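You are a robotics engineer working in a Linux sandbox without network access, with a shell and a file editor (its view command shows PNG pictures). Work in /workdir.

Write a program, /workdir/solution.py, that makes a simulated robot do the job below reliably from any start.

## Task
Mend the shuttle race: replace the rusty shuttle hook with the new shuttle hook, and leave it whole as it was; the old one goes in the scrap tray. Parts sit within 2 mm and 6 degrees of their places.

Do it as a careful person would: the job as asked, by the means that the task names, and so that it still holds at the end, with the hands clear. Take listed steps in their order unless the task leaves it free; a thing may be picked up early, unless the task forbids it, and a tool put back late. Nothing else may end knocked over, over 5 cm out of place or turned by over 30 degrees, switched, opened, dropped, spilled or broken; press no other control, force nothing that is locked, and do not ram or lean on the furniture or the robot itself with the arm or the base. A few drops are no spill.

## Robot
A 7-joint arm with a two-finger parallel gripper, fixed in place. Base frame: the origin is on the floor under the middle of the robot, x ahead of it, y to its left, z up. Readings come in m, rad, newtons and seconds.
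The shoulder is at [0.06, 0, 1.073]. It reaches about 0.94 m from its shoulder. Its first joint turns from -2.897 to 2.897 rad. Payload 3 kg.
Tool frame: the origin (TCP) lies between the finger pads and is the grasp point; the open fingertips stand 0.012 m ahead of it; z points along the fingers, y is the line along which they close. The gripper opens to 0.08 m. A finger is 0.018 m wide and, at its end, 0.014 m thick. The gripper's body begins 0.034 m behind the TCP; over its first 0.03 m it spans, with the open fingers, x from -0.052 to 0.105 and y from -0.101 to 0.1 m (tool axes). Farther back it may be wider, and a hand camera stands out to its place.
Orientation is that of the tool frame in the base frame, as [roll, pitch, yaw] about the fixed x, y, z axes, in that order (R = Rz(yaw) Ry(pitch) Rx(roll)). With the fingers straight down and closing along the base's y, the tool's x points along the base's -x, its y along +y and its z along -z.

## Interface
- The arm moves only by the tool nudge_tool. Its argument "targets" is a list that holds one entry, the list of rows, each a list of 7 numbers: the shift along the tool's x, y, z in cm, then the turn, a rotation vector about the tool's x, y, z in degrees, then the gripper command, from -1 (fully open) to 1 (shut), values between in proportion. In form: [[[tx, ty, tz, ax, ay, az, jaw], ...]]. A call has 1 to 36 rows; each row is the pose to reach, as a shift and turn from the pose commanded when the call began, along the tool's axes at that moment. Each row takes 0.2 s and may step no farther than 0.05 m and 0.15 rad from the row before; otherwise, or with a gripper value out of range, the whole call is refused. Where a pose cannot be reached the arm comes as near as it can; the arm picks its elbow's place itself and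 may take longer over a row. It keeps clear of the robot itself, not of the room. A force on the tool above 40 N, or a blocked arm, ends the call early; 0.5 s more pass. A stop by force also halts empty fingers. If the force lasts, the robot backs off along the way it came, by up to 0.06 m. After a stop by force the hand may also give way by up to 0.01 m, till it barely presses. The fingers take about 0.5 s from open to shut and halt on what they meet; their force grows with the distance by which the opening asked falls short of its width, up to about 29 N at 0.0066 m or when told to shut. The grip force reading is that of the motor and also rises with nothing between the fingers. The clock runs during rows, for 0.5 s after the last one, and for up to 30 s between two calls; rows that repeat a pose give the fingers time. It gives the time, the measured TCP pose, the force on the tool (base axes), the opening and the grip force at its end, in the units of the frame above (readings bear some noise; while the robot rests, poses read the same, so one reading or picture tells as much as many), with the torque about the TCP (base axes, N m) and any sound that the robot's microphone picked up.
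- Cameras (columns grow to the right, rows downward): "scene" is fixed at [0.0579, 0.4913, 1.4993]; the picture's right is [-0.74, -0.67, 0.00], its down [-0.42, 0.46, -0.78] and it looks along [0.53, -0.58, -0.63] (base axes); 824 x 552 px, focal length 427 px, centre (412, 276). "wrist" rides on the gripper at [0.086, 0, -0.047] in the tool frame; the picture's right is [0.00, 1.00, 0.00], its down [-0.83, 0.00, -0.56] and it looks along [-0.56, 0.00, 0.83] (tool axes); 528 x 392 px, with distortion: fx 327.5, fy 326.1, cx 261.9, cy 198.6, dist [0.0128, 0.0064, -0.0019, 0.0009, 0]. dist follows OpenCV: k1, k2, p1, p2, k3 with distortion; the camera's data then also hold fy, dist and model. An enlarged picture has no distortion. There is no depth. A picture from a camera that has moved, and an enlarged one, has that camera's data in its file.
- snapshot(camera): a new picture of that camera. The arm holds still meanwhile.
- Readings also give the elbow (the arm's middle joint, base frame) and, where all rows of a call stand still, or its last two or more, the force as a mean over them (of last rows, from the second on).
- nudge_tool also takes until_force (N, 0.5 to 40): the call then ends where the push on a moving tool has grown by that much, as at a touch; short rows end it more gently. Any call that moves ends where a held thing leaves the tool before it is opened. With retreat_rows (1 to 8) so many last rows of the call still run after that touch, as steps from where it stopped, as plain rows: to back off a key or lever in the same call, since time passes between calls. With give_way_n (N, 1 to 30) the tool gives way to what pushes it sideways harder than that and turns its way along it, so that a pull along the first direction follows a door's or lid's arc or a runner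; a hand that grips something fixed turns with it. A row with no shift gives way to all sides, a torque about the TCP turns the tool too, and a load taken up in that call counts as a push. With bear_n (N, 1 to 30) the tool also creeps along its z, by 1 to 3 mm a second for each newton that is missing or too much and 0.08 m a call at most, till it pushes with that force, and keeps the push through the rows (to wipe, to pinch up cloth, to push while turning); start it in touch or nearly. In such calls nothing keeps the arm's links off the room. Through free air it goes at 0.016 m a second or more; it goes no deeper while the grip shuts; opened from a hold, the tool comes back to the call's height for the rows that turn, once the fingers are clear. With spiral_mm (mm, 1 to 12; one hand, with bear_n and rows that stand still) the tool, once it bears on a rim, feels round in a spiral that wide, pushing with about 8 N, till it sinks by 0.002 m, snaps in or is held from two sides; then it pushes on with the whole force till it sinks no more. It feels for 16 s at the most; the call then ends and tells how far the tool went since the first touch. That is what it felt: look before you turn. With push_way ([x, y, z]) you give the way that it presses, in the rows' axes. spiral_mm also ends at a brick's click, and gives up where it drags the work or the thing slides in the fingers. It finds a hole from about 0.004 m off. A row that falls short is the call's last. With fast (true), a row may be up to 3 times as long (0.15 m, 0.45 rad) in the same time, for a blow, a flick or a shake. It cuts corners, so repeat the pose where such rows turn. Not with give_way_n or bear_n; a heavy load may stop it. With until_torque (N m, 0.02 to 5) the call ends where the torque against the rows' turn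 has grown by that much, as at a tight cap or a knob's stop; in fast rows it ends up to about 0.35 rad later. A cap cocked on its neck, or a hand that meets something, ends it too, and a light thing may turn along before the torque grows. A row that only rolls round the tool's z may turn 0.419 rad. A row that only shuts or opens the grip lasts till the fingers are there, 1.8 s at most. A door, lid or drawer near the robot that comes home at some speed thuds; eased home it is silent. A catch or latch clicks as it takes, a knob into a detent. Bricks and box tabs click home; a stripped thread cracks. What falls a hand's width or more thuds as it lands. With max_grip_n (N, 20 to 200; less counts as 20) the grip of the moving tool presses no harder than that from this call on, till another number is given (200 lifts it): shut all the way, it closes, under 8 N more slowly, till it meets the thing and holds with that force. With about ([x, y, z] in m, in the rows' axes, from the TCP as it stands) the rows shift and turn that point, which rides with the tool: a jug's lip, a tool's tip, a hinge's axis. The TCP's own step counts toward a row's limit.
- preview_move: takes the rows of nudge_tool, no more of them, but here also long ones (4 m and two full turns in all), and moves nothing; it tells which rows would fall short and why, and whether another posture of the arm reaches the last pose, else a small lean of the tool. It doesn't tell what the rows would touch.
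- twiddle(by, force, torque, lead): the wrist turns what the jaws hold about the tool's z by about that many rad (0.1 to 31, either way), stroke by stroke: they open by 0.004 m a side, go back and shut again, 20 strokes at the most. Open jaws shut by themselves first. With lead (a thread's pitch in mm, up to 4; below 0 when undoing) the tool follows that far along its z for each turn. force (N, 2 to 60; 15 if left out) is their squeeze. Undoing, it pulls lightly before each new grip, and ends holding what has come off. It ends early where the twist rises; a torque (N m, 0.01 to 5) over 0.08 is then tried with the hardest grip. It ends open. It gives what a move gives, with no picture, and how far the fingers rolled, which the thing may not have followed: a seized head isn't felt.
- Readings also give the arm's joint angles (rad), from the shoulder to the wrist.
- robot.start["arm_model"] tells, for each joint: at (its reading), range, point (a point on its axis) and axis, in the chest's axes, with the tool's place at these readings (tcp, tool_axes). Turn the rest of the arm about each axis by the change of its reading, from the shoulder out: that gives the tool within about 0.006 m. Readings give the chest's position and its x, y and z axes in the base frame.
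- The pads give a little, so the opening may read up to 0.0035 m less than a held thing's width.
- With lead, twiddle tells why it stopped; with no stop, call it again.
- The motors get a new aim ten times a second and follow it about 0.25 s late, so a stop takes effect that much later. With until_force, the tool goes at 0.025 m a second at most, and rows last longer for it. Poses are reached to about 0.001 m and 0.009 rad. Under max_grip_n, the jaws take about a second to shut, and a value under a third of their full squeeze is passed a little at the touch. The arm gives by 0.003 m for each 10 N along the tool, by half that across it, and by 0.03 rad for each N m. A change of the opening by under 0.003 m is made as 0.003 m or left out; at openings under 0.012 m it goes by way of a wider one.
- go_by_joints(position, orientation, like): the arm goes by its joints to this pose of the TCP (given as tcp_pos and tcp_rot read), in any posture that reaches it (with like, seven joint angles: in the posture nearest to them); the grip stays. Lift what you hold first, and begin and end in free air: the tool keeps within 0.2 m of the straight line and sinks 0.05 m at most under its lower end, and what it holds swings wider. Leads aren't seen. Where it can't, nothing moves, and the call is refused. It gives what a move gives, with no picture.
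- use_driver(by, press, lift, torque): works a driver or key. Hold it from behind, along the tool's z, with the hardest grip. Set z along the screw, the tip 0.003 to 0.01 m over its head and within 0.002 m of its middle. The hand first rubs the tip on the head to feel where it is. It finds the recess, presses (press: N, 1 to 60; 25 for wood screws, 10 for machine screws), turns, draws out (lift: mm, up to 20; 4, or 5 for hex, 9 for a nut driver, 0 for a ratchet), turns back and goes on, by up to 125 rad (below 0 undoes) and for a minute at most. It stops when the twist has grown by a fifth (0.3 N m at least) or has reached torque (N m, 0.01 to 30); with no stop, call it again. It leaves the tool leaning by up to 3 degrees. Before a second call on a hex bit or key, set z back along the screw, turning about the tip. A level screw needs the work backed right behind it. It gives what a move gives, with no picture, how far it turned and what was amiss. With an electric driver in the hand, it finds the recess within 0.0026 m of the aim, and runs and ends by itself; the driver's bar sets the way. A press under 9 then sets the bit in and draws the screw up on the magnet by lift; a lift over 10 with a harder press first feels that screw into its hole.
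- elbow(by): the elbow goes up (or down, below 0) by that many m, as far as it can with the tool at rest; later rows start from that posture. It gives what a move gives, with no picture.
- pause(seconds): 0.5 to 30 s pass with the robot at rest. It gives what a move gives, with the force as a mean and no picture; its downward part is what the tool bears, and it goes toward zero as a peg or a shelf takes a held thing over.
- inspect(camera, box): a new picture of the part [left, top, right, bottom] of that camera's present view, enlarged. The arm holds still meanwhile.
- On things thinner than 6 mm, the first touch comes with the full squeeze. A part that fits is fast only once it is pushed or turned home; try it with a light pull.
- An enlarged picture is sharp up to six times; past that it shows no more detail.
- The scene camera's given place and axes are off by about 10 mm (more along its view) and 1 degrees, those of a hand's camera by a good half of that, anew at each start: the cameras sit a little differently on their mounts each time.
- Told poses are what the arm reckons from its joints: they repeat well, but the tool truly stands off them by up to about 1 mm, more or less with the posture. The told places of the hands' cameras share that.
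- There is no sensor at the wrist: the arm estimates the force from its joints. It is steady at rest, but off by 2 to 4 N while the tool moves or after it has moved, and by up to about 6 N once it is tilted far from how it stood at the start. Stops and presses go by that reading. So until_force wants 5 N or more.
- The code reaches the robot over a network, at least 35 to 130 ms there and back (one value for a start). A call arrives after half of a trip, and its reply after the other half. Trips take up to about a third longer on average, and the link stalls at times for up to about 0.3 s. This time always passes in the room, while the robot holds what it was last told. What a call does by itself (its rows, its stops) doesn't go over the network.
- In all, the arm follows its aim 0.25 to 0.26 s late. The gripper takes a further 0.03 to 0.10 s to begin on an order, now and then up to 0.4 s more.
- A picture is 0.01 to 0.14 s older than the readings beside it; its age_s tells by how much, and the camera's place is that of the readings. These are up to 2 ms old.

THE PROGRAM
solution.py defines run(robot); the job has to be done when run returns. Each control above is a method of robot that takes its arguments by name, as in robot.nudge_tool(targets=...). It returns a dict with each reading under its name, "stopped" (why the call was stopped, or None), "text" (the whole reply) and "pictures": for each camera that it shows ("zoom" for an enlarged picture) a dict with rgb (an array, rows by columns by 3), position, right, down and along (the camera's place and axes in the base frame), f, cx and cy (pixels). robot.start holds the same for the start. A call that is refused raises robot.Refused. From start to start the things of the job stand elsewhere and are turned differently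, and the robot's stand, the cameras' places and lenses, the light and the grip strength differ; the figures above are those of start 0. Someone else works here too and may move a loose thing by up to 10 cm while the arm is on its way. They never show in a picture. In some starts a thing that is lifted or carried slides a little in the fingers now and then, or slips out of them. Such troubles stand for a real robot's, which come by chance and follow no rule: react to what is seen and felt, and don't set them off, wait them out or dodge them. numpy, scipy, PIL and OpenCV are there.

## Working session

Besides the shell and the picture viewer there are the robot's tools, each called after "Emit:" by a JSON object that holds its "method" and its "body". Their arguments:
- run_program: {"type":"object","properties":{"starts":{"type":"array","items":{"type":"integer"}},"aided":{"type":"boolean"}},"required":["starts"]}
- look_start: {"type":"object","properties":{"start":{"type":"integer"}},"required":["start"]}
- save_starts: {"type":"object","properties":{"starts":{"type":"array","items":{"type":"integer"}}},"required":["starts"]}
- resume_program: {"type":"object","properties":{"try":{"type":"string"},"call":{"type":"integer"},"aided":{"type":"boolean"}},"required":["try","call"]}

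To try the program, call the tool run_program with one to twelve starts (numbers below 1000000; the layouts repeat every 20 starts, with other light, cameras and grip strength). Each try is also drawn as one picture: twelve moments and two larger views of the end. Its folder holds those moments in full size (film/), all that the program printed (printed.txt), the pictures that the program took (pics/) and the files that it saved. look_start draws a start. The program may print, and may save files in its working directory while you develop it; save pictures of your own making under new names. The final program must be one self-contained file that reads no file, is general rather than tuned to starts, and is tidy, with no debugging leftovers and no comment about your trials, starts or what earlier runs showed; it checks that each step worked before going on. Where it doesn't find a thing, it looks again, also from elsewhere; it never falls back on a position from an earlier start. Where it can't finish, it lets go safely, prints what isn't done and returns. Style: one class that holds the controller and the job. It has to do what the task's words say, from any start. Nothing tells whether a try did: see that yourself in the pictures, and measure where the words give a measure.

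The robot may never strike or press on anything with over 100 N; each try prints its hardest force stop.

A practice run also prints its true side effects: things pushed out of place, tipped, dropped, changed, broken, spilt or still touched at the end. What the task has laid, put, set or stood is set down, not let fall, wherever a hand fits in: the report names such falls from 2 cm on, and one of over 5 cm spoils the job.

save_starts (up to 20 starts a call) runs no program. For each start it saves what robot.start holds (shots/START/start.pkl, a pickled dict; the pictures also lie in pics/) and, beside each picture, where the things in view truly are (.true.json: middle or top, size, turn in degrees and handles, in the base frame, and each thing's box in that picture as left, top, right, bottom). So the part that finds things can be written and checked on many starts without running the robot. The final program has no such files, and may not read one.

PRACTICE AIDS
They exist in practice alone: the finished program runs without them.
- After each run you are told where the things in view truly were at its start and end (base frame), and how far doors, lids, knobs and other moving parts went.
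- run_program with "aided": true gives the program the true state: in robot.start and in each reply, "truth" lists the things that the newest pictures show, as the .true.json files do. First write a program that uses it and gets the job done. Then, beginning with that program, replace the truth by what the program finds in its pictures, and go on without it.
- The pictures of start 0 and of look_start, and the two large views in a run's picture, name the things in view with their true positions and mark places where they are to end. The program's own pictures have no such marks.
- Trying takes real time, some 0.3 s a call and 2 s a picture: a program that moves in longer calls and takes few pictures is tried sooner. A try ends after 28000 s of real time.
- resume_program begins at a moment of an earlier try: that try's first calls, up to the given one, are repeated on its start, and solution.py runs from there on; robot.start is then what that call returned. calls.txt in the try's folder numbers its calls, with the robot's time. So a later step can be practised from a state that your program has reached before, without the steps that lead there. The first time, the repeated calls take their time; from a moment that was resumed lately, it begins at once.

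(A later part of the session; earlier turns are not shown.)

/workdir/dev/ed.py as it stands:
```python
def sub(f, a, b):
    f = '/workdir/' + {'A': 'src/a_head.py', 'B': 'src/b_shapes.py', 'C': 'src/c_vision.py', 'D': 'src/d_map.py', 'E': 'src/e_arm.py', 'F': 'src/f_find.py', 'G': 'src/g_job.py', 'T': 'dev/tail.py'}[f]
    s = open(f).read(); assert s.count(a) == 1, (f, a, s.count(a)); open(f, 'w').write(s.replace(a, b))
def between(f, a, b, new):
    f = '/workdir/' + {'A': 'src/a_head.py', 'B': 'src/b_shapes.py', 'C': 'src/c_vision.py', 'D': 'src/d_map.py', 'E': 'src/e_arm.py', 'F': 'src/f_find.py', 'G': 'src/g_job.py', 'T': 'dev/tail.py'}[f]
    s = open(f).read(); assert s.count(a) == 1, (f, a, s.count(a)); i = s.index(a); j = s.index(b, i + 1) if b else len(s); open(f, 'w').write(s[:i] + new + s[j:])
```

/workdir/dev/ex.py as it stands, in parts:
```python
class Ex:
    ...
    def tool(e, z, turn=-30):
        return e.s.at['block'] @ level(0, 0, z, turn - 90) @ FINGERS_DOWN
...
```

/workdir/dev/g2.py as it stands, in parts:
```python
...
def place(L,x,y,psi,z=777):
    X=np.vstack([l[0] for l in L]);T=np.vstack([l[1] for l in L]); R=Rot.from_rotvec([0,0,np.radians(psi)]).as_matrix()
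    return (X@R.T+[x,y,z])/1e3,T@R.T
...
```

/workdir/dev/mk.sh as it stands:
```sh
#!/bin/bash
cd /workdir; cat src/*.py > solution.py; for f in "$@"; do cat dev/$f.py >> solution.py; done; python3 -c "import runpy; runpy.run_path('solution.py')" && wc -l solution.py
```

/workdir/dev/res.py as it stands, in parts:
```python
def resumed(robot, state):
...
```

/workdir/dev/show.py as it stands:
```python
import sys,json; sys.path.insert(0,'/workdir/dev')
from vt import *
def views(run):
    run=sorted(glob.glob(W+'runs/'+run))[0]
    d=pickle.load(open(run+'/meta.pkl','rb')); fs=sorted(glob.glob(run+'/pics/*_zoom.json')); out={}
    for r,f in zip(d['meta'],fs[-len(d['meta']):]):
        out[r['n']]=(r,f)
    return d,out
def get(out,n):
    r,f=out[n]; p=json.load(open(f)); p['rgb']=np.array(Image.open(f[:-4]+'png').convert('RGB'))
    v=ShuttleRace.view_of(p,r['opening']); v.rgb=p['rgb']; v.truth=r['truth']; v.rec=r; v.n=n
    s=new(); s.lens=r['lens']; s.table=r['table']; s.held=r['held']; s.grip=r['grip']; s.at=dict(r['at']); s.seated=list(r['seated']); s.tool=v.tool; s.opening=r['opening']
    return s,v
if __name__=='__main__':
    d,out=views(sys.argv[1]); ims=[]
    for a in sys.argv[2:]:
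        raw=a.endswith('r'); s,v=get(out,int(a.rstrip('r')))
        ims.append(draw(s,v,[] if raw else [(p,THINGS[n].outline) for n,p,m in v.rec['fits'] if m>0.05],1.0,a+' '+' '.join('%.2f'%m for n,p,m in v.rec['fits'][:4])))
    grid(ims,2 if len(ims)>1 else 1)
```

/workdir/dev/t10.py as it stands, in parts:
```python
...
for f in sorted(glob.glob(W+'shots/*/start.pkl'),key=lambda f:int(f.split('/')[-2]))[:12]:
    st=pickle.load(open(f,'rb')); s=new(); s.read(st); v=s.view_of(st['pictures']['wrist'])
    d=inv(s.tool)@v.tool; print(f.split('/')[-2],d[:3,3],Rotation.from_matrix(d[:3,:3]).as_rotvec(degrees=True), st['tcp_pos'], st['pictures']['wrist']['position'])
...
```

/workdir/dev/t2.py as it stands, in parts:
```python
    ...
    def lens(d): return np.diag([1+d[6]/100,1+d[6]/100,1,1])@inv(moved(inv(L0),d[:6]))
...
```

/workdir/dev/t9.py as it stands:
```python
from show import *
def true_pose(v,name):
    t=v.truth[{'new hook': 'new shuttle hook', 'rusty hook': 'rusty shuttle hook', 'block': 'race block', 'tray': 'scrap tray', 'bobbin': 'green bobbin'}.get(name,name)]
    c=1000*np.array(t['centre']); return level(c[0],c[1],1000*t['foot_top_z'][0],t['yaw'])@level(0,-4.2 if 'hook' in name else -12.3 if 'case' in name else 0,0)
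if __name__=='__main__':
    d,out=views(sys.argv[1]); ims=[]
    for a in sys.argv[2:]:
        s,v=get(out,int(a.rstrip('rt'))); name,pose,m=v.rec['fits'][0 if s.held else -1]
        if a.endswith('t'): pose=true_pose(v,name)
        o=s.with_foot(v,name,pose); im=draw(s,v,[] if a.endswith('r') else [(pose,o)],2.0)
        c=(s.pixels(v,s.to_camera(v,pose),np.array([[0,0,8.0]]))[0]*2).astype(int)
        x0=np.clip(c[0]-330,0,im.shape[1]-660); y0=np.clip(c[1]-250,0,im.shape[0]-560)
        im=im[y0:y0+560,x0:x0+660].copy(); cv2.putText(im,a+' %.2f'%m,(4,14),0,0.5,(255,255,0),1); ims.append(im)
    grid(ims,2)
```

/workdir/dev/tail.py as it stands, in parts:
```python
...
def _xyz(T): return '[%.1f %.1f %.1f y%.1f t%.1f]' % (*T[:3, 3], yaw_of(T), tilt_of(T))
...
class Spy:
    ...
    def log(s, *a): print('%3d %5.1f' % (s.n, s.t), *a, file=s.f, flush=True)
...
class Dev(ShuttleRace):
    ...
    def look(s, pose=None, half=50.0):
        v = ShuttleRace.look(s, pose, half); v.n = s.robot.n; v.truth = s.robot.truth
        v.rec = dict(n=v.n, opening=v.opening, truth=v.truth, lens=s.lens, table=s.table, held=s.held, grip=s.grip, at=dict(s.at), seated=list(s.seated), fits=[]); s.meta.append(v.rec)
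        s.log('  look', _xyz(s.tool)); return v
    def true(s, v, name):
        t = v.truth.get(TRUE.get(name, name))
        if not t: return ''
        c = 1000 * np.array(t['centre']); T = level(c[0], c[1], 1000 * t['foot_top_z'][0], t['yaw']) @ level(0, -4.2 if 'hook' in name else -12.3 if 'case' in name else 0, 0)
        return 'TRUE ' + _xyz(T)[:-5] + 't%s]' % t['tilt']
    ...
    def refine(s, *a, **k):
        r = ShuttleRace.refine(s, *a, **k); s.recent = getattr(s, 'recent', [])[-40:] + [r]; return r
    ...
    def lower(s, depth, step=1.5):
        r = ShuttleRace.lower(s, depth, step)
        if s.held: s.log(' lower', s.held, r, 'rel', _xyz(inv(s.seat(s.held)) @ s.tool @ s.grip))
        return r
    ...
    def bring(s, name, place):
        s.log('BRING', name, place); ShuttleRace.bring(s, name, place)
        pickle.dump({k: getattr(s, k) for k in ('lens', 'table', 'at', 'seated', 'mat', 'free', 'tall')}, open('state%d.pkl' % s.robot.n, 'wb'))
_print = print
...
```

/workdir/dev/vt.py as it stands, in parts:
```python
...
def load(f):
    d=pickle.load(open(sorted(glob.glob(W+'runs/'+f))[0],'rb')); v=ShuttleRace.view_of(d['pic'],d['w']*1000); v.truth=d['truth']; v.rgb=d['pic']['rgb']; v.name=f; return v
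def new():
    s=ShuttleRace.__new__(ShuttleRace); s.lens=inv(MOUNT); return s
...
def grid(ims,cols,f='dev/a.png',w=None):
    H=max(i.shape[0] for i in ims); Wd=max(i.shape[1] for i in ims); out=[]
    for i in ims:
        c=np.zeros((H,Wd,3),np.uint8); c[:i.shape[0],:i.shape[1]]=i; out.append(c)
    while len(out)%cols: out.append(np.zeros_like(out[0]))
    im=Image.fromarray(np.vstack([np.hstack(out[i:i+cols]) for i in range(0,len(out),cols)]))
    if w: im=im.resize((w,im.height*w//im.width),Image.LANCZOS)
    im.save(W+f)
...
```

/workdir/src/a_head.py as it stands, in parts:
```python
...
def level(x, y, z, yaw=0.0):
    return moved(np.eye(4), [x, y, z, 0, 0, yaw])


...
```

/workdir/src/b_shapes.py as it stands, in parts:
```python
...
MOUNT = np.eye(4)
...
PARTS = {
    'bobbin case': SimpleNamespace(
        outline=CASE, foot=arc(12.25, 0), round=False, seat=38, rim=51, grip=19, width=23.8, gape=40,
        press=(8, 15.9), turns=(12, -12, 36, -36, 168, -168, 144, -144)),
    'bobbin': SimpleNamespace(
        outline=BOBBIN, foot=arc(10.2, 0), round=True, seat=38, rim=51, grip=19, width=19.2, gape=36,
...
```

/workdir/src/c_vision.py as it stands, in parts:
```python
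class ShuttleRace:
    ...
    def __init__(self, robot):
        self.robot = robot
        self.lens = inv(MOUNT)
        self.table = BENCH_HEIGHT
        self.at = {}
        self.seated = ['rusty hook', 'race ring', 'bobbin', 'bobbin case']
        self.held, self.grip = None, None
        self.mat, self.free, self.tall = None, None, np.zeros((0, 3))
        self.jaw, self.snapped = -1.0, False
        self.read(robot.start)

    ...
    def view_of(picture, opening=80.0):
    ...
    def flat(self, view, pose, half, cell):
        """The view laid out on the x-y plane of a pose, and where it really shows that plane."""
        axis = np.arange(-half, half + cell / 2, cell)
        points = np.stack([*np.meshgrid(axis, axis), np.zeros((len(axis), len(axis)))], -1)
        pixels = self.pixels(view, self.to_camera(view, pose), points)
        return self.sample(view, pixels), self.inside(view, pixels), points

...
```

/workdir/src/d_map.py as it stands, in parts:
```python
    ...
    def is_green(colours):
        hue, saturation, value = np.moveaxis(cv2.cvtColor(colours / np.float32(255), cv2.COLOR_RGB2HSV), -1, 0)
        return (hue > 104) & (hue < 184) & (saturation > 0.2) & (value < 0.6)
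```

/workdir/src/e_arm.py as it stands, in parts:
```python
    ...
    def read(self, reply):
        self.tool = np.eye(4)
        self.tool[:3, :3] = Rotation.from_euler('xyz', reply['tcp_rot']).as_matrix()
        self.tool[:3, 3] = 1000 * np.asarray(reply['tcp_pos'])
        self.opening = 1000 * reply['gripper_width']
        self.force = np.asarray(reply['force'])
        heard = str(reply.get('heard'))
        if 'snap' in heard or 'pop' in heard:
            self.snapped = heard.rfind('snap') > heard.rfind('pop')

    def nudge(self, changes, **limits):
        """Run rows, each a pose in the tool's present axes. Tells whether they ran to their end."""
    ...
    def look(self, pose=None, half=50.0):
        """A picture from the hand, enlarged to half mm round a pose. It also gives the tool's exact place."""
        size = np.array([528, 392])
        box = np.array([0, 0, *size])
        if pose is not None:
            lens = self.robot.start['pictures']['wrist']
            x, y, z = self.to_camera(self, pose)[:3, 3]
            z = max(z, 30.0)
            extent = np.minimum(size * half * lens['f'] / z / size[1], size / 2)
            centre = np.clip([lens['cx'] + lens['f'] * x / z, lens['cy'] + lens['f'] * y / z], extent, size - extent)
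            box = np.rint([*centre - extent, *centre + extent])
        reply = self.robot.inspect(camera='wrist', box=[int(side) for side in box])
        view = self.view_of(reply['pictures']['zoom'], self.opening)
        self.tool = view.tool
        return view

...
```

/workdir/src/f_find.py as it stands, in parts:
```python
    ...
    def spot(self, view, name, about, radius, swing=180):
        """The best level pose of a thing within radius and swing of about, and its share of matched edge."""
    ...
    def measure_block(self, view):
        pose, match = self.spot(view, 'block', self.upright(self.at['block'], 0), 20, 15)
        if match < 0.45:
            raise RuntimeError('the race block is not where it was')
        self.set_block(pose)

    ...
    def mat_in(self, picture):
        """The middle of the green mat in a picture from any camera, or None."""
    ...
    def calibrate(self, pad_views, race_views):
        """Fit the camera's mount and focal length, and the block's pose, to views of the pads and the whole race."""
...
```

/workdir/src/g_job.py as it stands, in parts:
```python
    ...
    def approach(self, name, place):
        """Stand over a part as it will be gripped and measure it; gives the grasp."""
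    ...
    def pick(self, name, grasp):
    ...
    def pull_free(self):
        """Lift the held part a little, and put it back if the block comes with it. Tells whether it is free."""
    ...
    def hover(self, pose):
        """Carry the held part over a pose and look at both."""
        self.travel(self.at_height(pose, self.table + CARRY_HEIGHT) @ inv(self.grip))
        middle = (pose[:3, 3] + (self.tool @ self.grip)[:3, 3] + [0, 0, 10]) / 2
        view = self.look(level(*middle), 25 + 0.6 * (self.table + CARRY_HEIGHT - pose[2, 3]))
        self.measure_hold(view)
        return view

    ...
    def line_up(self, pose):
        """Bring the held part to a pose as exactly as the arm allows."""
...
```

View /workdir/dev/a.png

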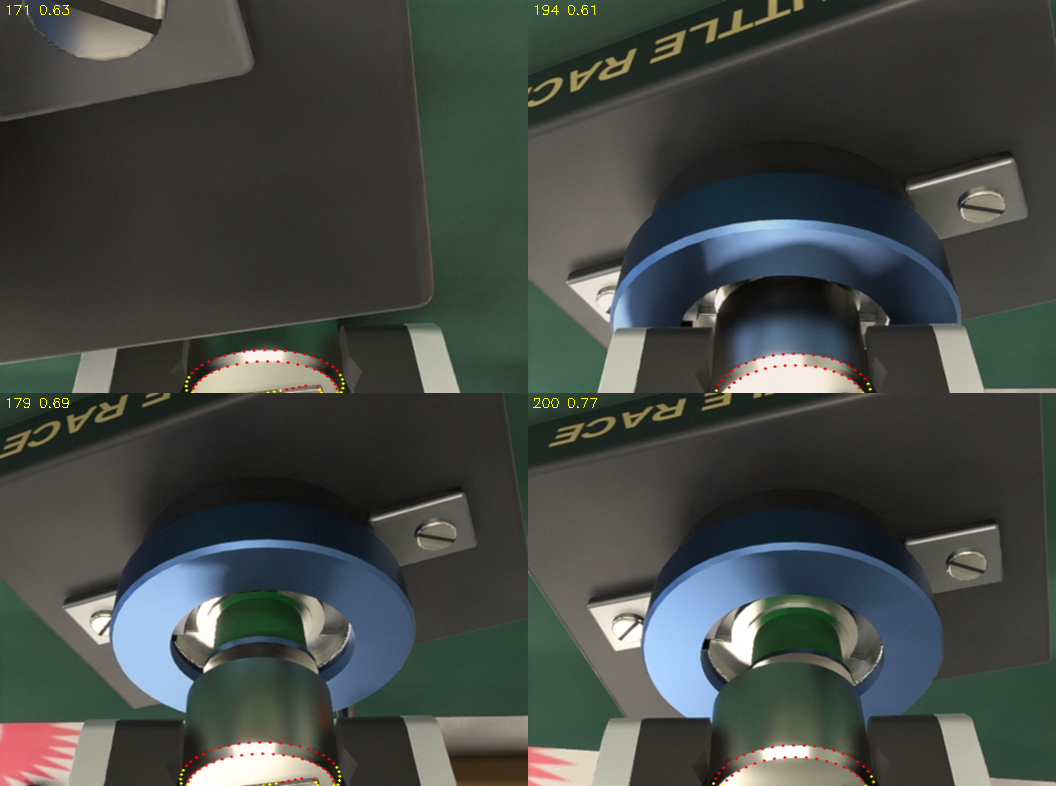

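```bash
cd /workdir/dev; python3 - <<'E'
from ed import *
sub('C',"        self.jaw, self.snapped = -1.0, False\n","        self.jaw, self.snapped, self.bias = -1.0, False, np.zeros(3)\n")
sub('E',"self.tool[:3, 3] = 1000 * np.asarray(reply['tcp_pos'])\n","self.tool[:3, 3] = 1000 * np.asarray(reply['tcp_pos']) + self.bias\n")
sub('E',"        self.tool = view.tool\n        return view","        self.bias += 0.2 * (view.tool - self.tool)[:3, 3]\n        self.tool = view.tool\n        return view")
sub('E','''It also gives the tool's exact place."""''','''It also tells the readings' bias."""''')
sub('T',"for k in ('lens', 'table', 'at', 'seated', 'mat', 'free', 'tall')","for k in ('lens', 'table', 'at', 'seated', 'mat', 'free', 'tall', 'bias')")
E
cat > e1.py <<'E'
def run(robot):
    s = resumed(robot, '030_start1/state181.pkl'); s.bias = np.array([-0.08, -0.93, 0]); name = 'bobbin case'; part = PARTS[name]
    def hold(v):
        pose, m = s.refine(v, part.outline, v.tool @ s.grip, [.3, .4, .6, .03, .1, 1], axes=v.tool); g = inv(v.tool) @ pose
        s.log(' hold', g[:3, 3], 'm %.2f' % m, _xyz(pose), s.true(v, name)); s.grip = g
    s.measure_hold = hold
    s.pick(name, s.approach(name, 'race'))
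    for off in ((0, 0), (2, 0), (-2, 0), (0, 2), (0, -2), (2.5, 2.5), (-1.2, 1.2)):
        s.log('=====', off)
        s.measure_block(s.hover(s.seat(name)))
        seat = level(*s.tool[:3, :2] @ off) @ s.seat(name)
        s.line_up(level(0, 0, part.rim - part.seat + 3) @ seat)
        s.lower((s.tool @ s.grip - seat)[2, 3] + 1.0)
        if (s.tool @ s.grip - seat)[2, 3] > 2.5:
            s.nudge([np.eye(4)] * 2, bear_n=9, spiral_mm=4)
            s.log('SPIRAL', _xyz(inv(s.seat(name)) @ s.tool @ s.grip), s.robot.last['text'][:400].replace('\n', ' | '))
        hold(s.look(s.seat(name) @ level(0, 0, 8), 32)); s.log('BOBBIN', s.robot.truth.get('green bobbin'), s.robot.truth.get('race block'))
        if not s.pull_free(): break
E
./mk.sh tail res ex e1
```

```text
1171 solution.py
```

Emit:
{"method": "resume_program", "body": {"try": "030_start1", "call": 181, "aided": true}}

```text
start 1: the program ran to its end; ended at 307 s after 72 calls; force stops 0; side effects: race case is still touched; picture: runs/031_start1/film.png
truly, at the start (base frame, m): race block middle [0.093, 0.782, 0.804], turned 59.0 degrees; new shuttle hook middle [0.093, 0.669, 0.784], turned 36.0 degrees; race ring middle [0.093, 0.782, 0.816], turned 59.0 degrees; bobbin case middle [0.082, 0.788, 0.823], turned 59.0 degrees; rusty shuttle hook middle [0.089, 0.784, 0.82], turned 59.0 degrees; race scrap top [0.06, 0.583, 0.781], turned 90.0 degrees; scrap tray middle [0.06, 0.583, 0.787], turned 90.0 degrees; thread spool middle [-0.056, 0.616, 0.809], turned -88.0 degrees
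truly, at the end (base frame, m): race block middle [0.093, 0.781, 0.804], turned 59.0 degrees; new shuttle hook middle [0.091, 0.782, 0.82], turned 62.0 degrees; green bobbin middle [0.094, 0.78, 0.821], turned 54.0 degrees; race ring middle [0.093, 0.781, 0.816], turned 58.0 degrees; bobbin case middle [0.083, 0.785, 0.833], turned 59.0 degrees; rusty shuttle hook middle [0.055, 0.587, 0.788], turned 58.0 degrees; race scrap top [0.06, 0.583, 0.781], turned 90.0 degrees; thread spool middle [-0.056, 0.712, 0.809], turned 18.0 degrees; tailor's chalk middle [-0.069, 0.83, 0.778], turned -70.0 degrees; scrap tray middle [0.06, 0.583, 0.787], turned 90.0 degrees; thread spool middle [-0.056, 0.616, 0.809], turned -88.0 degrees; spool rack middle [-0.08, 0.64, 0.798], turned -90.0 degrees; thread spool middle [-0.104, 0.616, 0.809], turned -171.0 degrees; thread spool middle [-0.104, 0.568, 0.809], turned -9.0 degrees; button dish middle [-0.2, 0.81, 0.79], turned -90.0 degrees; leaflet middle [0.125, 1.134, 0.908], turned 92.0 degrees
```

```bash
cd /workdir; grep -v "look\|  nudge.*F.*w 2...  $" runs/031_start1/log.txt | cut -c1-420
```

```text
  1 207.2    nudge 4 [ 82.03 -57.24  16.69   0.04  -0.1   -6.14   0.11]  -> [189.7 756.6 862.4] F [1.1, 2.0, -1.1] w 35.7  
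  2 207.2  spot 2 bobbin case 20 [191.0 756.8 777.3 y59.2 t0.0] m 0.78  TRUE [190.5 757.7 777.0 y59.0 t0]
  2 207.2 PICK bobbin case [191.0 756.8 796.3 y-42.8 t0.0] turn -12 room 15.0 reach 36.1
  3 209.1    nudge 2 [0. 0. 0. 0. 0. 0. 0.]  -> [190.2 756.6 862.4] F [1.5, 2.1, -1.3] w 39.8  
  4 210.5    nudge 4 [-0.11 -1.41 50.15  0.09  0.13  0.42  0.  ]  -> [191.1 757.7 812.5] F [1.0, 0.4, -1.4] w 39.8  
  5 212.1    nudge 5 [-0.1   0.03 16.25  0.21  0.13 -0.03  0.  ] feel -> [191.  757.7 795.7] F [2.3, 0.8, -0.1] w 39.8  
  7 213.7  hold [ 0.27 -0.08 18.66] m 0.77 [190.7 756.9 777.8 y59.2 t0.1] TRUE [190.5 757.7 777.0 y59.0 t1]
  9 218.0 ===== (0, 0)
 11 219.9  hold [ 0.24 -0.02 18.74] m 0.77 [92.0 780.9 839.0 y59.2 t0.1] TRUE [92.5 781.7 839.0 y59.0 t0]
 11 219.9  spot 11 block 20 [92.5 780.5 777.4 y59.4 t0.0] m 0.81 rel [0.0 -0.0 0.0 y0.1 t0.0] TRUE [93.0 781.0 777.0 y59.0 t0]
 13 221.2  hold [ 0.19 -0.02 18.81] m 0.75 [93.0 780.4 831.5 y59.9 t0.5] TRUE [93.7 780.9 831.0 y60.0 t0]
 15 222.1  hold [ 0.18 -0.01 18.82] m 0.76 [92.0 780.6 831.5 y59.9 t0.5] TRUE [92.7 781.9 831.0 y60.0 t0]
 16 225.3  lower bobbin case True rel [0.1 0.3 1.1 y0.4 t0.5]
 17 225.3  hold [ 0.14 -0.02 18.84] m 0.80 [92.0 780.7 816.4 y59.8 t0.5] TRUE [92.7 781.9 816.0 y60.0 t0]
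 17 225.3 BOBBIN None {'name': 'race block', 'centre': [0.093, 0.781, 0.804], 'size': [0.11, 0.085, 0.055], 'yaw': 59.0, 'tilt': 0, 'foot_top_z': [0.777, 0.832]}
 18 227.2 ===== (2, 0)
 20 228.2  hold [ 0.13 -0.   18.84] m 0.75 [92.3 779.5 838.9 y59.2 t0.4] TRUE [92.5 780.7 839.0 y59.0 t0]
 20 228.2  spot 20 block 20 [92.6 780.4 777.4 y59.4 t0.0] m 0.80 rel [-0.1 -0.1 0.0 y0.0 t0.0] TRUE [93.0 781.0 777.0 y59.0 t0]
 22 229.6  hold [ 0.17 -0.   18.83] m 0.76 [94.8 779.7 831.8 y59.8 t0.2] TRUE [94.7 780.9 832.0 y60.0 t0]
 24 230.6  hold [ 0.21 -0.02 18.81] m 0.75 [93.6 779.1 831.8 y59.9 t0.2] TRUE [93.7 779.9 832.0 y60.0 t0]
 25 232.8    nudge 12 [-0.03  0.06 17.4   0.    0.    0.    1.  ] feel -> [ 93.  780.5 845.3] F [0.3, 0.6, -1.3] w 23.6 stopped in row 7: the force on the tool changed by as much as was asked; the commanded pose now lies on the row's line, as far along as the tool got 
 25 232.8  lower bobbin case False rel [-0.5 -1.1 11.1 y0.4 t0.2]
 26 236.8    nudge 2 [0. 0. 0. 0. 0. 0. 1.]  -> [ 92.1 781.6 835.5] F [3.0, -1.1, 1.8] w 23.6 stopped in row 2: it sank and bears again, or is held from two sides; the commanded pose is now the measured one 
 26 236.8 SPIRAL [0.0 0.3 1.3 y0.2 t0.3] time: 236.8 | tcp_pos: [0.0921, 0.7816, 0.8355] | tcp_rot: [-3.138, 0.002, -0.744] | force: [3.0, -1.1, 1.8] | mean force: [0.9, 0.05, 4.79] | ft_torque: [0.27, 0.47, -0.52] | gripper_width: 0.0236 | grip_force: 29.7 | joint angles: [1.354, 1.094, 0.314, 0.993, -0.316, 1.093, -0.749] | elbow: [0.1029, 0.315, 1.148] | joints allow a turn about the tool's z of: [2.967, -2.967] |
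 27 236.8  hold [ 0.46 -0.04 18.72] m 0.76 [92.5 780.4 816.6 y59.5 t0.3] TRUE [92.7 781.9 816.0 y60.0 t1]
 27 236.8 BOBBIN None {'name': 'race block', 'centre': [0.093, 0.781, 0.804], 'size': [0.11, 0.085, 0.055], 'yaw': 59.0, 'tilt': 0, 'foot_top_z': [0.777, 0.832]}
 28 238.7 ===== (-2, 0)
 30 239.5  hold [ 0.6  -0.03 18.6 ] m 0.76 [92.8 780.1 838.6 y59.4 t0.3] TRUE [92.7 781.9 838.0 y60.0 t1]
 30 239.5  spot 30 block 20 [92.4 780.7 777.7 y59.4 t0.0] m 0.82 rel [0.2 0.2 0.3 y-0.1 t0.0] TRUE [93.0 781.0 777.0 y59.0 t0]
 32 240.9  hold [ 0.69 -0.04 18.57] m 0.77 [90.5 782.2 832.6 y59.6 t0.3] TRUE [89.7 783.9 832.0 y60.0 t0]
 33 243.3    nudge 12 [-0.16  0.02 17.86  0.    0.    0.    1.  ] feel -> [ 90.3 784.4 845.3] F [1.7, 1.2, -1.4] w 23.6 stopped in row 8: the force on the tool changed by as much as was asked; the commanded pose now lies on the row's line, as far along as the tool got 
 33 243.3  lower bobbin case False rel [1.2 2.4 11.0 y0.2 t0.3]
 34 251.1    nudge 2 [0. 0. 0. 0. 0. 0. 1.]  -> [ 93.5 779.9 835.8] F [2.8, 2.3, 0.4] w 23.6 stopped in row 2: it sank and bears again, or is held from two sides; the commanded pose is now the measured one 
 34 251.1 SPIRAL [-1.0 -2.6 1.5 y0.2 t0.1] time: 251.1 | tcp_pos: [0.0935, 0.7799, 0.8358] | tcp_rot: [-3.14, -0.005, -0.743] | force: [2.8, 2.3, 0.4] | mean force: [0.63, -0.52, 5.58] | ft_torque: [-0.08, 0.45, -0.36] | gripper_width: 0.0236 | grip_force: 29.9 | joint angles: [1.353, 1.091, 0.314, 0.997, -0.319, 1.098, -0.745] | elbow: [0.104, 0.3152, 1.149] | joints allow a turn about the tool's z of: [2.967, -2.96
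 35 251.1  hold [ 0.58  0.02 18.8 ] m 0.56 [93.9 778.7 817.2 y59.5 t0.2] TRUE [94.7 779.9 815.0 y60.0 t4]
 35 251.1 BOBBIN None {'name': 'race block', 'centre': [0.093, 0.781, 0.804], 'size': [0.11, 0.085, 0.055], 'yaw': 59.0, 'tilt': 0, 'foot_top_z': [0.777, 0.832]}
 36 253.0 ===== (0, 2)
 38 253.8  hold [ 0.5   0.03 18.86] m 0.56 [92.6 781.1 839.1 y60.7 t0.2] TRUE [92.7 781.9 837.0 y60.0 t4]
 38 253.8  spot 38 block 20 [92.6 780.6 777.4 y59.4 t0.0] m 0.81 rel [0.0 -0.2 -0.3 y0.0 t0.0] TRUE [93.0 781.0 777.0 y59.0 t0]
 40 255.2  hold [ 0.34  0.03 18.97] m 0.53 [90.7 779.2 831.2 y59.3 t0.1] TRUE [90.4 780.5 829.0 y58.0 t3]
 41 257.5    nudge 12 [-0.04 -0.01 16.79  0.    0.    0.    1.  ] feel -> [ 90.6 781.4 845.4] F [-0.1, -0.3, 1.6] w 23.6 stopped in row 8: the force on the tool changed by as much as was asked; the commanded pose now lies on the row's line, as far along as the tool got 
 41 257.5  lower bobbin case False rel [-1.4 1.4 10.9 y-0.0 t0.1]
 42 264.6    nudge 2 [0. 0. 0. 0. 0. 0. 1.]  -> [ 95.  780.4 836.2] F [0.3, -0.5, 0.7] w 23.6 stopped in row 2: it sank and bears again, or is held from two sides; the commanded pose is now the measured one 
 42 264.6 SPIRAL [0.2 -2.8 1.7 y-0.1 t0.6] time: 264.6 | tcp_pos: [0.095, 0.7804, 0.8362] | tcp_rot: [-3.133, 0.002, -0.766] | force: [0.3, -0.5, 0.7] | mean force: [-0.21, -0.71, 7.65] | ft_torque: [0.23, 0.24, -0.36] | gripper_width: 0.0236 | grip_force: 30.3 | joint angles: [1.349, 1.086, 0.314, 1.009, -0.319, 1.082, -0.724] | elbow: [0.1049, 0.3139, 1.1508] | joints allow a turn about the tool's z of: [2.967, -2.
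 43 264.6  hold [-0.    0.   18.95] m 0.57 [95.0 779.7 817.3 y58.7 t0.5] TRUE [95.4 780.5 816.0 y58.0 t1]
 43 264.6 BOBBIN None {'name': 'race block', 'centre': [0.093, 0.781, 0.804], 'size': [0.11, 0.085, 0.055], 'yaw': 59.0, 'tilt': 0, 'foot_top_z': [0.777, 0.832]}
 44 266.6 ===== (0, -2)
 46 267.4  hold [-0.17  0.   19.06] m 0.59 [92.7 780.6 839.1 y59.3 t0.1] TRUE [92.5 780.7 838.0 y59.0 t1]
 46 267.4  spot 46 block 20 [92.8 780.7 777.3 y59.4 t0.0] m 0.79 rel [0.2 -0.1 -0.1 y-0.0 t0.0] TRUE [93.0 781.0 777.0 y59.0 t0]
 48 268.7  hold [-0.36  0.08 19.11] m 0.60 [93.0 783.1 831.6 y59.4 t0.1] TRUE [93.5 783.7 831.0 y59.0 t1]
 50 269.7  hold [-0.51  0.06 19.23] m 0.63 [94.4 782.7 831.4 y59.4 t0.1] TRUE [94.5 783.7 831.0 y59.0 t1]
 52 270.8  hold [-0.61  0.09 19.26] m 0.64 [93.9 782.1 831.5 y59.3 t0.2] TRUE [94.5 782.7 831.0 y59.0 t1]
 53 273.2    nudge 12 [-0.05  0.01 17.22  0.    0.    0.    1.  ] feel -> [ 94.3 782.7 845.4] F [3.9, 2.4, -2.0] w 23.6 stopped in row 8: the force on the tool changed by as much as was asked; the commanded pose now lies on the row's line, as far along as the tool got 
 53 273.2  lower bobbin case False rel [1.6 -0.1 10.8 y-0.1 t0.1]
 54 278.8    nudge 2 [0. 0. 0. 0. 0. 0. 1.]  -> [ 95.2 780.7 836.2] F [1.4, -0.4, -1.7] w 23.6 stopped in row 2: it sank and bears again, or is held from two sides; the commanded pose is now the measured one 
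 54 278.8 SPIRAL [0.5 -1.8 1.6 y-0.2 t0.2] time: 278.8 | tcp_pos: [0.0952, 0.7807, 0.8362] | tcp_rot: [-3.138, 0.002, -0.759] | force: [1.4, -0.4, -1.7] | mean force: [2.3, 0.44, 3.64] | ft_torque: [0.41, 0.48, -0.28] | gripper_width: 0.0236 | grip_force: 30.0 | joint angles: [1.346, 1.089, 0.319, 1.002, -0.319, 1.089, -0.735] | elbow: [0.1052, 0.3142, 1.1502] | joints allow a turn about the tool's z of: [2.967, -2.9
 55 278.8  hold [-0.56 -0.02 19.28] m 0.75 [94.9 780.2 817.1 y59.2 t0.2] TRUE [95.5 780.7 817.0 y59.0 t0]
 55 278.8 BOBBIN None {'name': 'race block', 'centre': [0.093, 0.781, 0.804], 'size': [0.11, 0.085, 0.055], 'yaw': 59.0, 'tilt': 0, 'foot_top_z': [0.777, 0.832]}
 56 280.7 ===== (2.5, 2.5)
 58 281.5  hold [-0.44  0.03 19.21] m 0.73 [92.7 780.5 838.9 y59.3 t0.2] TRUE [93.5 780.7 839.0 y59.0 t0]
 58 281.5  spot 58 block 20 [92.5 780.1 777.1 y59.4 t0.0] m 0.81 rel [-0.7 -0.0 -0.2 y0.0 t0.0] TRUE [93.0 781.0 777.0 y59.0 t0]
 60 282.8  hold [-0.37  0.04 19.18] m 0.74 [92.8 776.7 831.5 y59.4 t0.1] TRUE [93.5 777.7 832.0 y59.0 t0]
 61 285.1    nudge 12 [-0.   -0.03 17.42  0.    0.    0.    1.  ] feel -> [ 93.5 778.2 845.3] F [4.9, 0.1, 1.0] w 23.6 stopped in row 8: the force on the tool changed by as much as was asked; the commanded pose now lies on the row's line, as far along as the tool got 
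 61 285.1  lower bobbin case False rel [-2.1 -1.9 11.0 y-0.1 t0.1]
 62 293.0    nudge 2 [0. 0. 0. 0. 0. 0. 1.]  -> [ 95.5 780.3 836.3] F [0.3, -0.3, 0.4] w 23.6 stopped in row 2: it sank and bears again, or is held from two sides; the commanded pose is now the measured one 
 62 293.0 SPIRAL [0.8 -2.5 2.0 y-0.0 t0.3] time: 293.0 | tcp_pos: [0.0955, 0.7803, 0.8363] | tcp_rot: [-3.142, 0.006, -0.75] | force: [0.3, -0.3, 0.4] | mean force: [1.54, 0.48, 6.28] | ft_torque: [0.19, 0.21, -0.16] | gripper_width: 0.0236 | grip_force: 30.0 | joint angles: [1.342, 1.089, 0.325, 1.005, -0.321, 1.089, -0.744] | elbow: [0.1059, 0.3141, 1.1501] | joints allow a turn about the tool's z of: [2.967, -2.96
 63 293.0  hold [-0.35  0.03 19.13] m 0.73 [94.9 779.7 817.0 y59.4 t0.2] TRUE [95.5 779.7 817.0 y59.0 t0]
 63 293.0 BOBBIN None {'name': 'race block', 'centre': [0.093, 0.781, 0.804], 'size': [0.11, 0.085, 0.055], 'yaw': 59.0, 'tilt': 0, 'foot_top_z': [0.777, 0.832]}
 64 294.9 ===== (-1.2, 1.2)
 66 295.8  hold [-0.31  0.04 19.1 ] m 0.75 [92.8 780.4 839.8 y59.2 t0.2] TRUE [93.5 780.7 840.0 y59.0 t0]
 66 295.8  spot 66 block 20 [92.8 780.8 777.4 y59.4 t0.0] m 0.82 rel [0.7 0.1 0.4 y-0.0 t0.0] TRUE [93.0 781.0 777.0 y59.0 t0]
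 68 297.1  hold [-0.27  0.04 19.1 ] m 0.75 [90.5 780.7 831.6 y59.4 t0.4] TRUE [90.5 781.7 831.0 y59.0 t1]
 69 299.4    nudge 12 [-0.08  0.05 17.16  0.    0.    0.    1.  ] feel -> [ 91.  782.2 845.3] F [1.1, 0.2, -0.4] w 23.6 stopped in row 8: the force on the tool changed by as much as was asked; the commanded pose now lies on the row's line, as far along as the tool got 
 69 299.4  lower bobbin case False rel [-0.5 1.9 10.7 y-0.1 t0.4]
 70 304.8    nudge 2 [0. 0. 0. 0. 0. 0. 1.]  -> [ 93.6 779.3 836. ] F [1.6, 0.8, 0.1] w 23.6 stopped in row 2: it sank and bears again, or is held from two sides; the commanded pose is now the measured one 
 70 304.8 SPIRAL [-1.8 -1.7 1.4 y-0.0 t0.5] time: 304.8 | tcp_pos: [0.0936, 0.7793, 0.836] | tcp_rot: [3.136, -0.004, -0.75] | force: [1.6, 0.8, 0.1] | mean force: [1.0, -0.25, 5.42] | ft_torque: [0.24, 0.4, -0.43] | gripper_width: 0.0236 | grip_force: 30.4 | joint angles: [1.346, 1.093, 0.325, 0.995, -0.323, 1.105, -0.74] | elbow: [0.105, 0.3139, 1.149] | joints allow a turn about the tool's z of: [2.967, -2.967] | 
 71 304.8  hold [-0.5   0.03 19.19] m 0.64 [93.1 778.6 816.8 y59.6 t0.5] TRUE [93.5 778.7 816.0 y59.0 t2]
 71 304.8 BOBBIN None {'name': 'race block', 'centre': [0.093, 0.781, 0.804], 'size': [0.11, 0.085, 0.055], 'yaw': 59.0, 'tilt': 0, 'foot_top_z': [0.777, 0.832]}
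```

```bash
cd /workdir/dev; cat > t12.py <<'E'
from show import *
ims=[]
for k in (6,0,2,4,7,16,15,13):
    st=pickle.load(open(W+'shots/%d/start.pkl'%k,'rb')); s=new(); s.table=780
    m=s.mat_in(st['pictures']['scene']); view=s.view_of(st['pictures']['scene'])
    im,shown,pts=s.flat(view,level(*m,780),300,2); g=s.is_green(im)&shown
    im=(im*shown[...,None]).astype('u1'); im[g]=(0.5*im[g]+[0,128,0]).astype('u1'); cv2.circle(im,(150,150),3,(255,255,0),-1); cv2.putText(im,str(k),(4,14),0,0.5,(255,255,0),1); ims.append(im)
grid(ims,4,'dev/b.png')
E
python3 t12.py; python3 show.py 030_start4 147 284 102 121
```

```text
(no output)
```

View /workdir/dev/b.png

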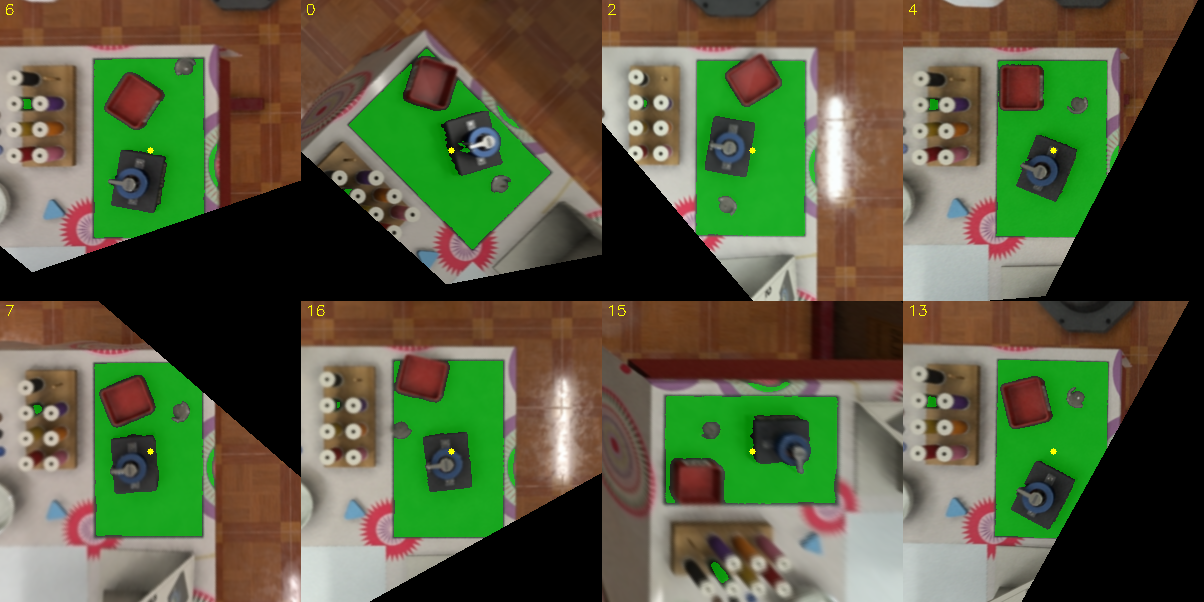

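View /workdir/dev/a.png

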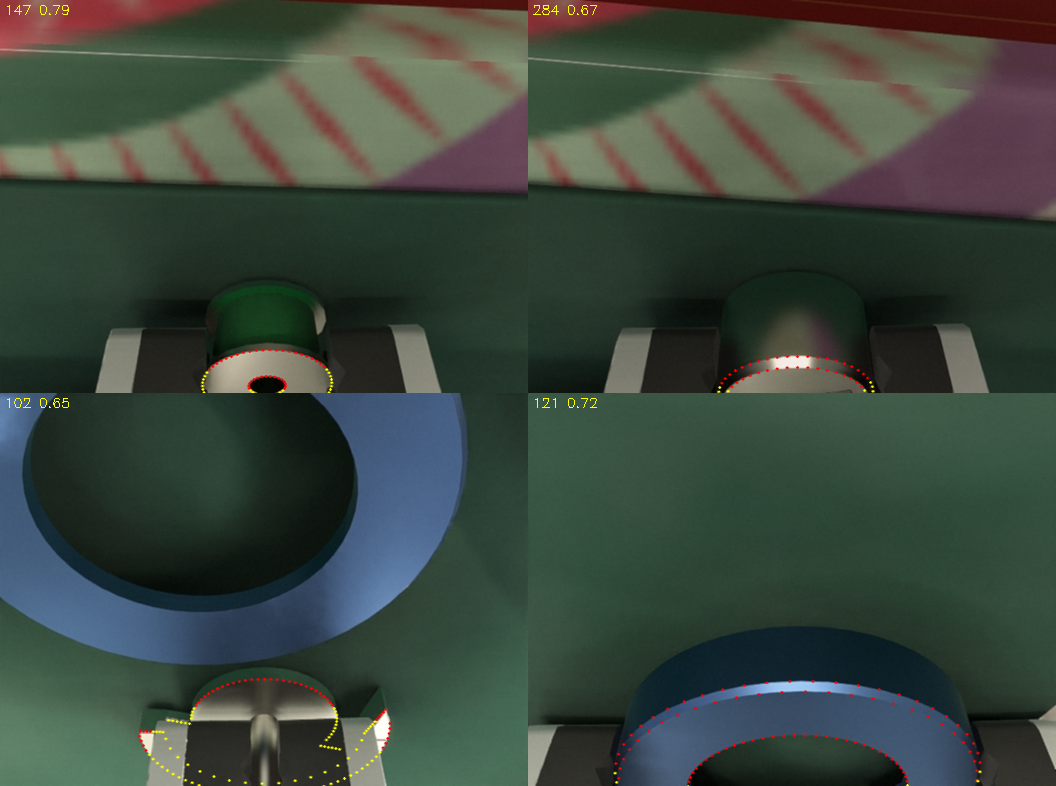

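```bash
cd /workdir/dev; cat > t13.py <<'E'
from t9 import *
def D(s,out,pre,pick,name,rise=0):
    s0,v=get(out,pre); s0.lens=s.lens; s0.table=s.table
    about=s0.at[name].copy()
    on_race=about[2,3]>s.table+20
    if on_race:
        s0.measure_block(v); about=s0.at[name]
    else: about[2,3]=s.table+rise
    p,m=s0.spot(v,name,about,8,20)
    s1,v1=get(out,pick); s1.lens=s.lens; g=inv(v1.tool)@p; g[1,3]=0; part=PARTS[name]
    q,m2=max((s1.refine(v1,part.outline,v1.tool@level(dx,0,0)@g,[1,.4,.01,.03,.03,0.01 if part.round else 2],axes=v1.tool) for dx in (0,-1.5,1.5,-3)),key=lambda r:r[1])
    return (inv(v1.tool)@q)[0,3]-g[0,3], m2
for run in ['030_start1','030_start3','030_start4','030_start5','030_start7']:
    d,out=views(run); ns=sorted(out); log=open(glob.glob(W+'runs/'+run)[0]+'/log.txt').read().split('\n')
    picks=[(int(l.split()[0]),l.split('PICK ')[1].split(' [')[0]) for l in log if 'PICK' in l]
    cal=[int(l.split()[0]) for l in log if 'CAL' in l][-1]
    close=[n for n in ns if n<=cal][-3:]
    s,_=get(out,picks[0][0]); first=[n for n in ns if n>picks[0][0]][0]
    for extra in (0,1):
        if extra:
            s.calibrate([get(out,ns[0])[1],get(out,ns[1])[1]],[get(out,n)[1] for n in close+[first]])
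        k=norm(s.lens[0,:3]); c=inv(np.diag([1/k,1/k,1,1])@s.lens)
        print(run[4:],(c-MOUNT)[:3,3],Rotation.from_matrix(MOUNT[:3,:3].T@c[:3,:3]).as_rotvec(degrees=True),'f %.2f'%(100*k-100),'table %.1f'%s.table,end='  ')
        for pre,name in picks[:9]:
            print(name.split()[-1][:4]+('R' if out[pre][0]['at'][name][2,3]>800 else 'M'),'%.1f'%D(s,out,pre,[n for n in ns if n>pre][0],name)[0],end=' ')
        print()
E
time python3 t13.py
```

```text
start1 [ 6.21 -3.89  0.25] [-0.93  0.12 -0.  ] f -0.09 table 777.5  caseR -0.1 bobbR -0.2 ringR -0.3 hookR -0.0 hookM 0.3 ringM -0.6 bobbM -0.4 caseM -1.5 Traceback (most recent call last):
  File "/workdir/dev/t13.py", line 21, in <module>
    s.calibrate([get(out,ns[0])[1],get(out,ns[1])[1]],[get(out,n)[1] for n in close+[first]])
    ~~~~~~~~~~~^^^^^^^^^^^^^^^^^^^^^^^^^^^^^^^^^^^^^^^^^^^^^^^^^^^^^^^^^^^^^^^^^^^^^^^^^^^^^^
  File "<string>", line 749, in calibrate
RuntimeError: the views of the race do not agree

real	0m2.479s
user	0m2.497s
sys	0m0.119s
```

```bash
cd /workdir/dev; sed -i '1a src=source().replace("min(matches[len(pad_views):]) < 0.4","print(np.round(matches,2),end=\\" \\")"); exec(src); import show,vt; vt.ShuttleRace=show.ShuttleRace=ShuttleRace' t13.py; time python3 t13.py
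```

```text
start1 [ 6.21 -3.89  0.25] [-0.93  0.12 -0.  ] f -0.09 table 777.5  caseR -0.1 bobbR -0.2 ringR -0.3 hookR -0.0 hookM 0.3 ringM -0.6 bobbM -0.4 caseM -1.5 
[0.88 0.8  0.73 0.71 0.73 0.37] start1 [ 6.22 -3.95  0.22] [-0.92  0.15 -0.02] f -0.06 table 777.5  caseR -0.1 bobbR -0.3 ringR -0.3 hookR 0.1 hookM 0.3 ringM -0.6 bobbM -0.4 caseM -1.5 
start3 [ 3.8  -2.01  1.67] [ 0.76 -0.08  0.31] f -0.02 table 774.9  caseR 0.3 bobbR 0.6 ringR 0.2 hookR 0.1 hookM -0.4 ringM -0.5 bobbM -0.8 bobbR -0.3 caseM -2.3 
[0.91 0.77 0.74 0.7  0.74 0.41] start3 [ 3.82 -2.01  1.74] [ 0.72 -0.07  0.32] f -0.06 table 774.9  caseR 0.4 bobbR 0.7 ringR 0.3 hookR 0.1 hookM -0.3 ringM -0.4 bobbM -0.7 bobbR -0.2 caseM -2.2 
start4 [ 4.28 -2.01  8.59] [0.09 0.65 0.26] f 1.02 table 776.5  caseR -0.4 bobbR -1.0 ringR -1.1 hookR 0.0 hookM -1.2 ringM -1.6 bobbM -2.5 caseM -1.4 caseR -1.9 
[0.56 0.5  0.71 0.62 0.61 0.27] start4 [ 3.85 -2.26  9.26] [0.05 0.81 0.22] f 0.19 table 776.9  caseR 0.1 bobbR -0.6 ringR -0.8 hookR 0.3 hookM 2.0 ringM -1.0 bobbM -1.9 caseM -0.9 caseR -1.4 
start5 [-4.35 -3.08  3.3 ] [0.36 0.17 0.18] f 1.05 table 776.6  caseR -0.8 bobbR 0.3 ringR -0.2 hookR 0.1 hookM 0.4 ringM -0.6 bobbM -0.8 caseM -1.7 
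[0.91 0.77 0.74 0.6  0.72 0.51] start5 [-4.71 -3.11  3.88] [0.28 0.21 0.18] f 0.47 table 776.8  caseR -0.5 bobbR 0.6 ringR 0.0 hookR 0.2 hookM 0.7 ringM -0.3 bobbM -0.4 caseM -1.3 
start7 [10.25 -5.43 -0.34] [ 0.37  0.34 -0.13] f -0.57 table 777.1  caseR -0.1 bobbR 0.7 ringR -0.5 hookR 0.1 hookM 0.6 ringM -0.7 bobbM -0.7 bobbR -0.0 caseM -0.5 
[0.88 0.62 0.79 0.73 0.8  0.53] start7 [10.35 -5.39 -0.5 ] [ 0.37  0.32 -0.14] f -0.33 table 776.9  caseR -0.2 bobbR 0.6 ringR -0.5 hookR 0.0 hookM 0.5 ringM -0.8 bobbM -0.8 bobbR -0.1 caseM -0.6 
real	0m18.575s
user	0m18.445s
sys	0m0.320s
```

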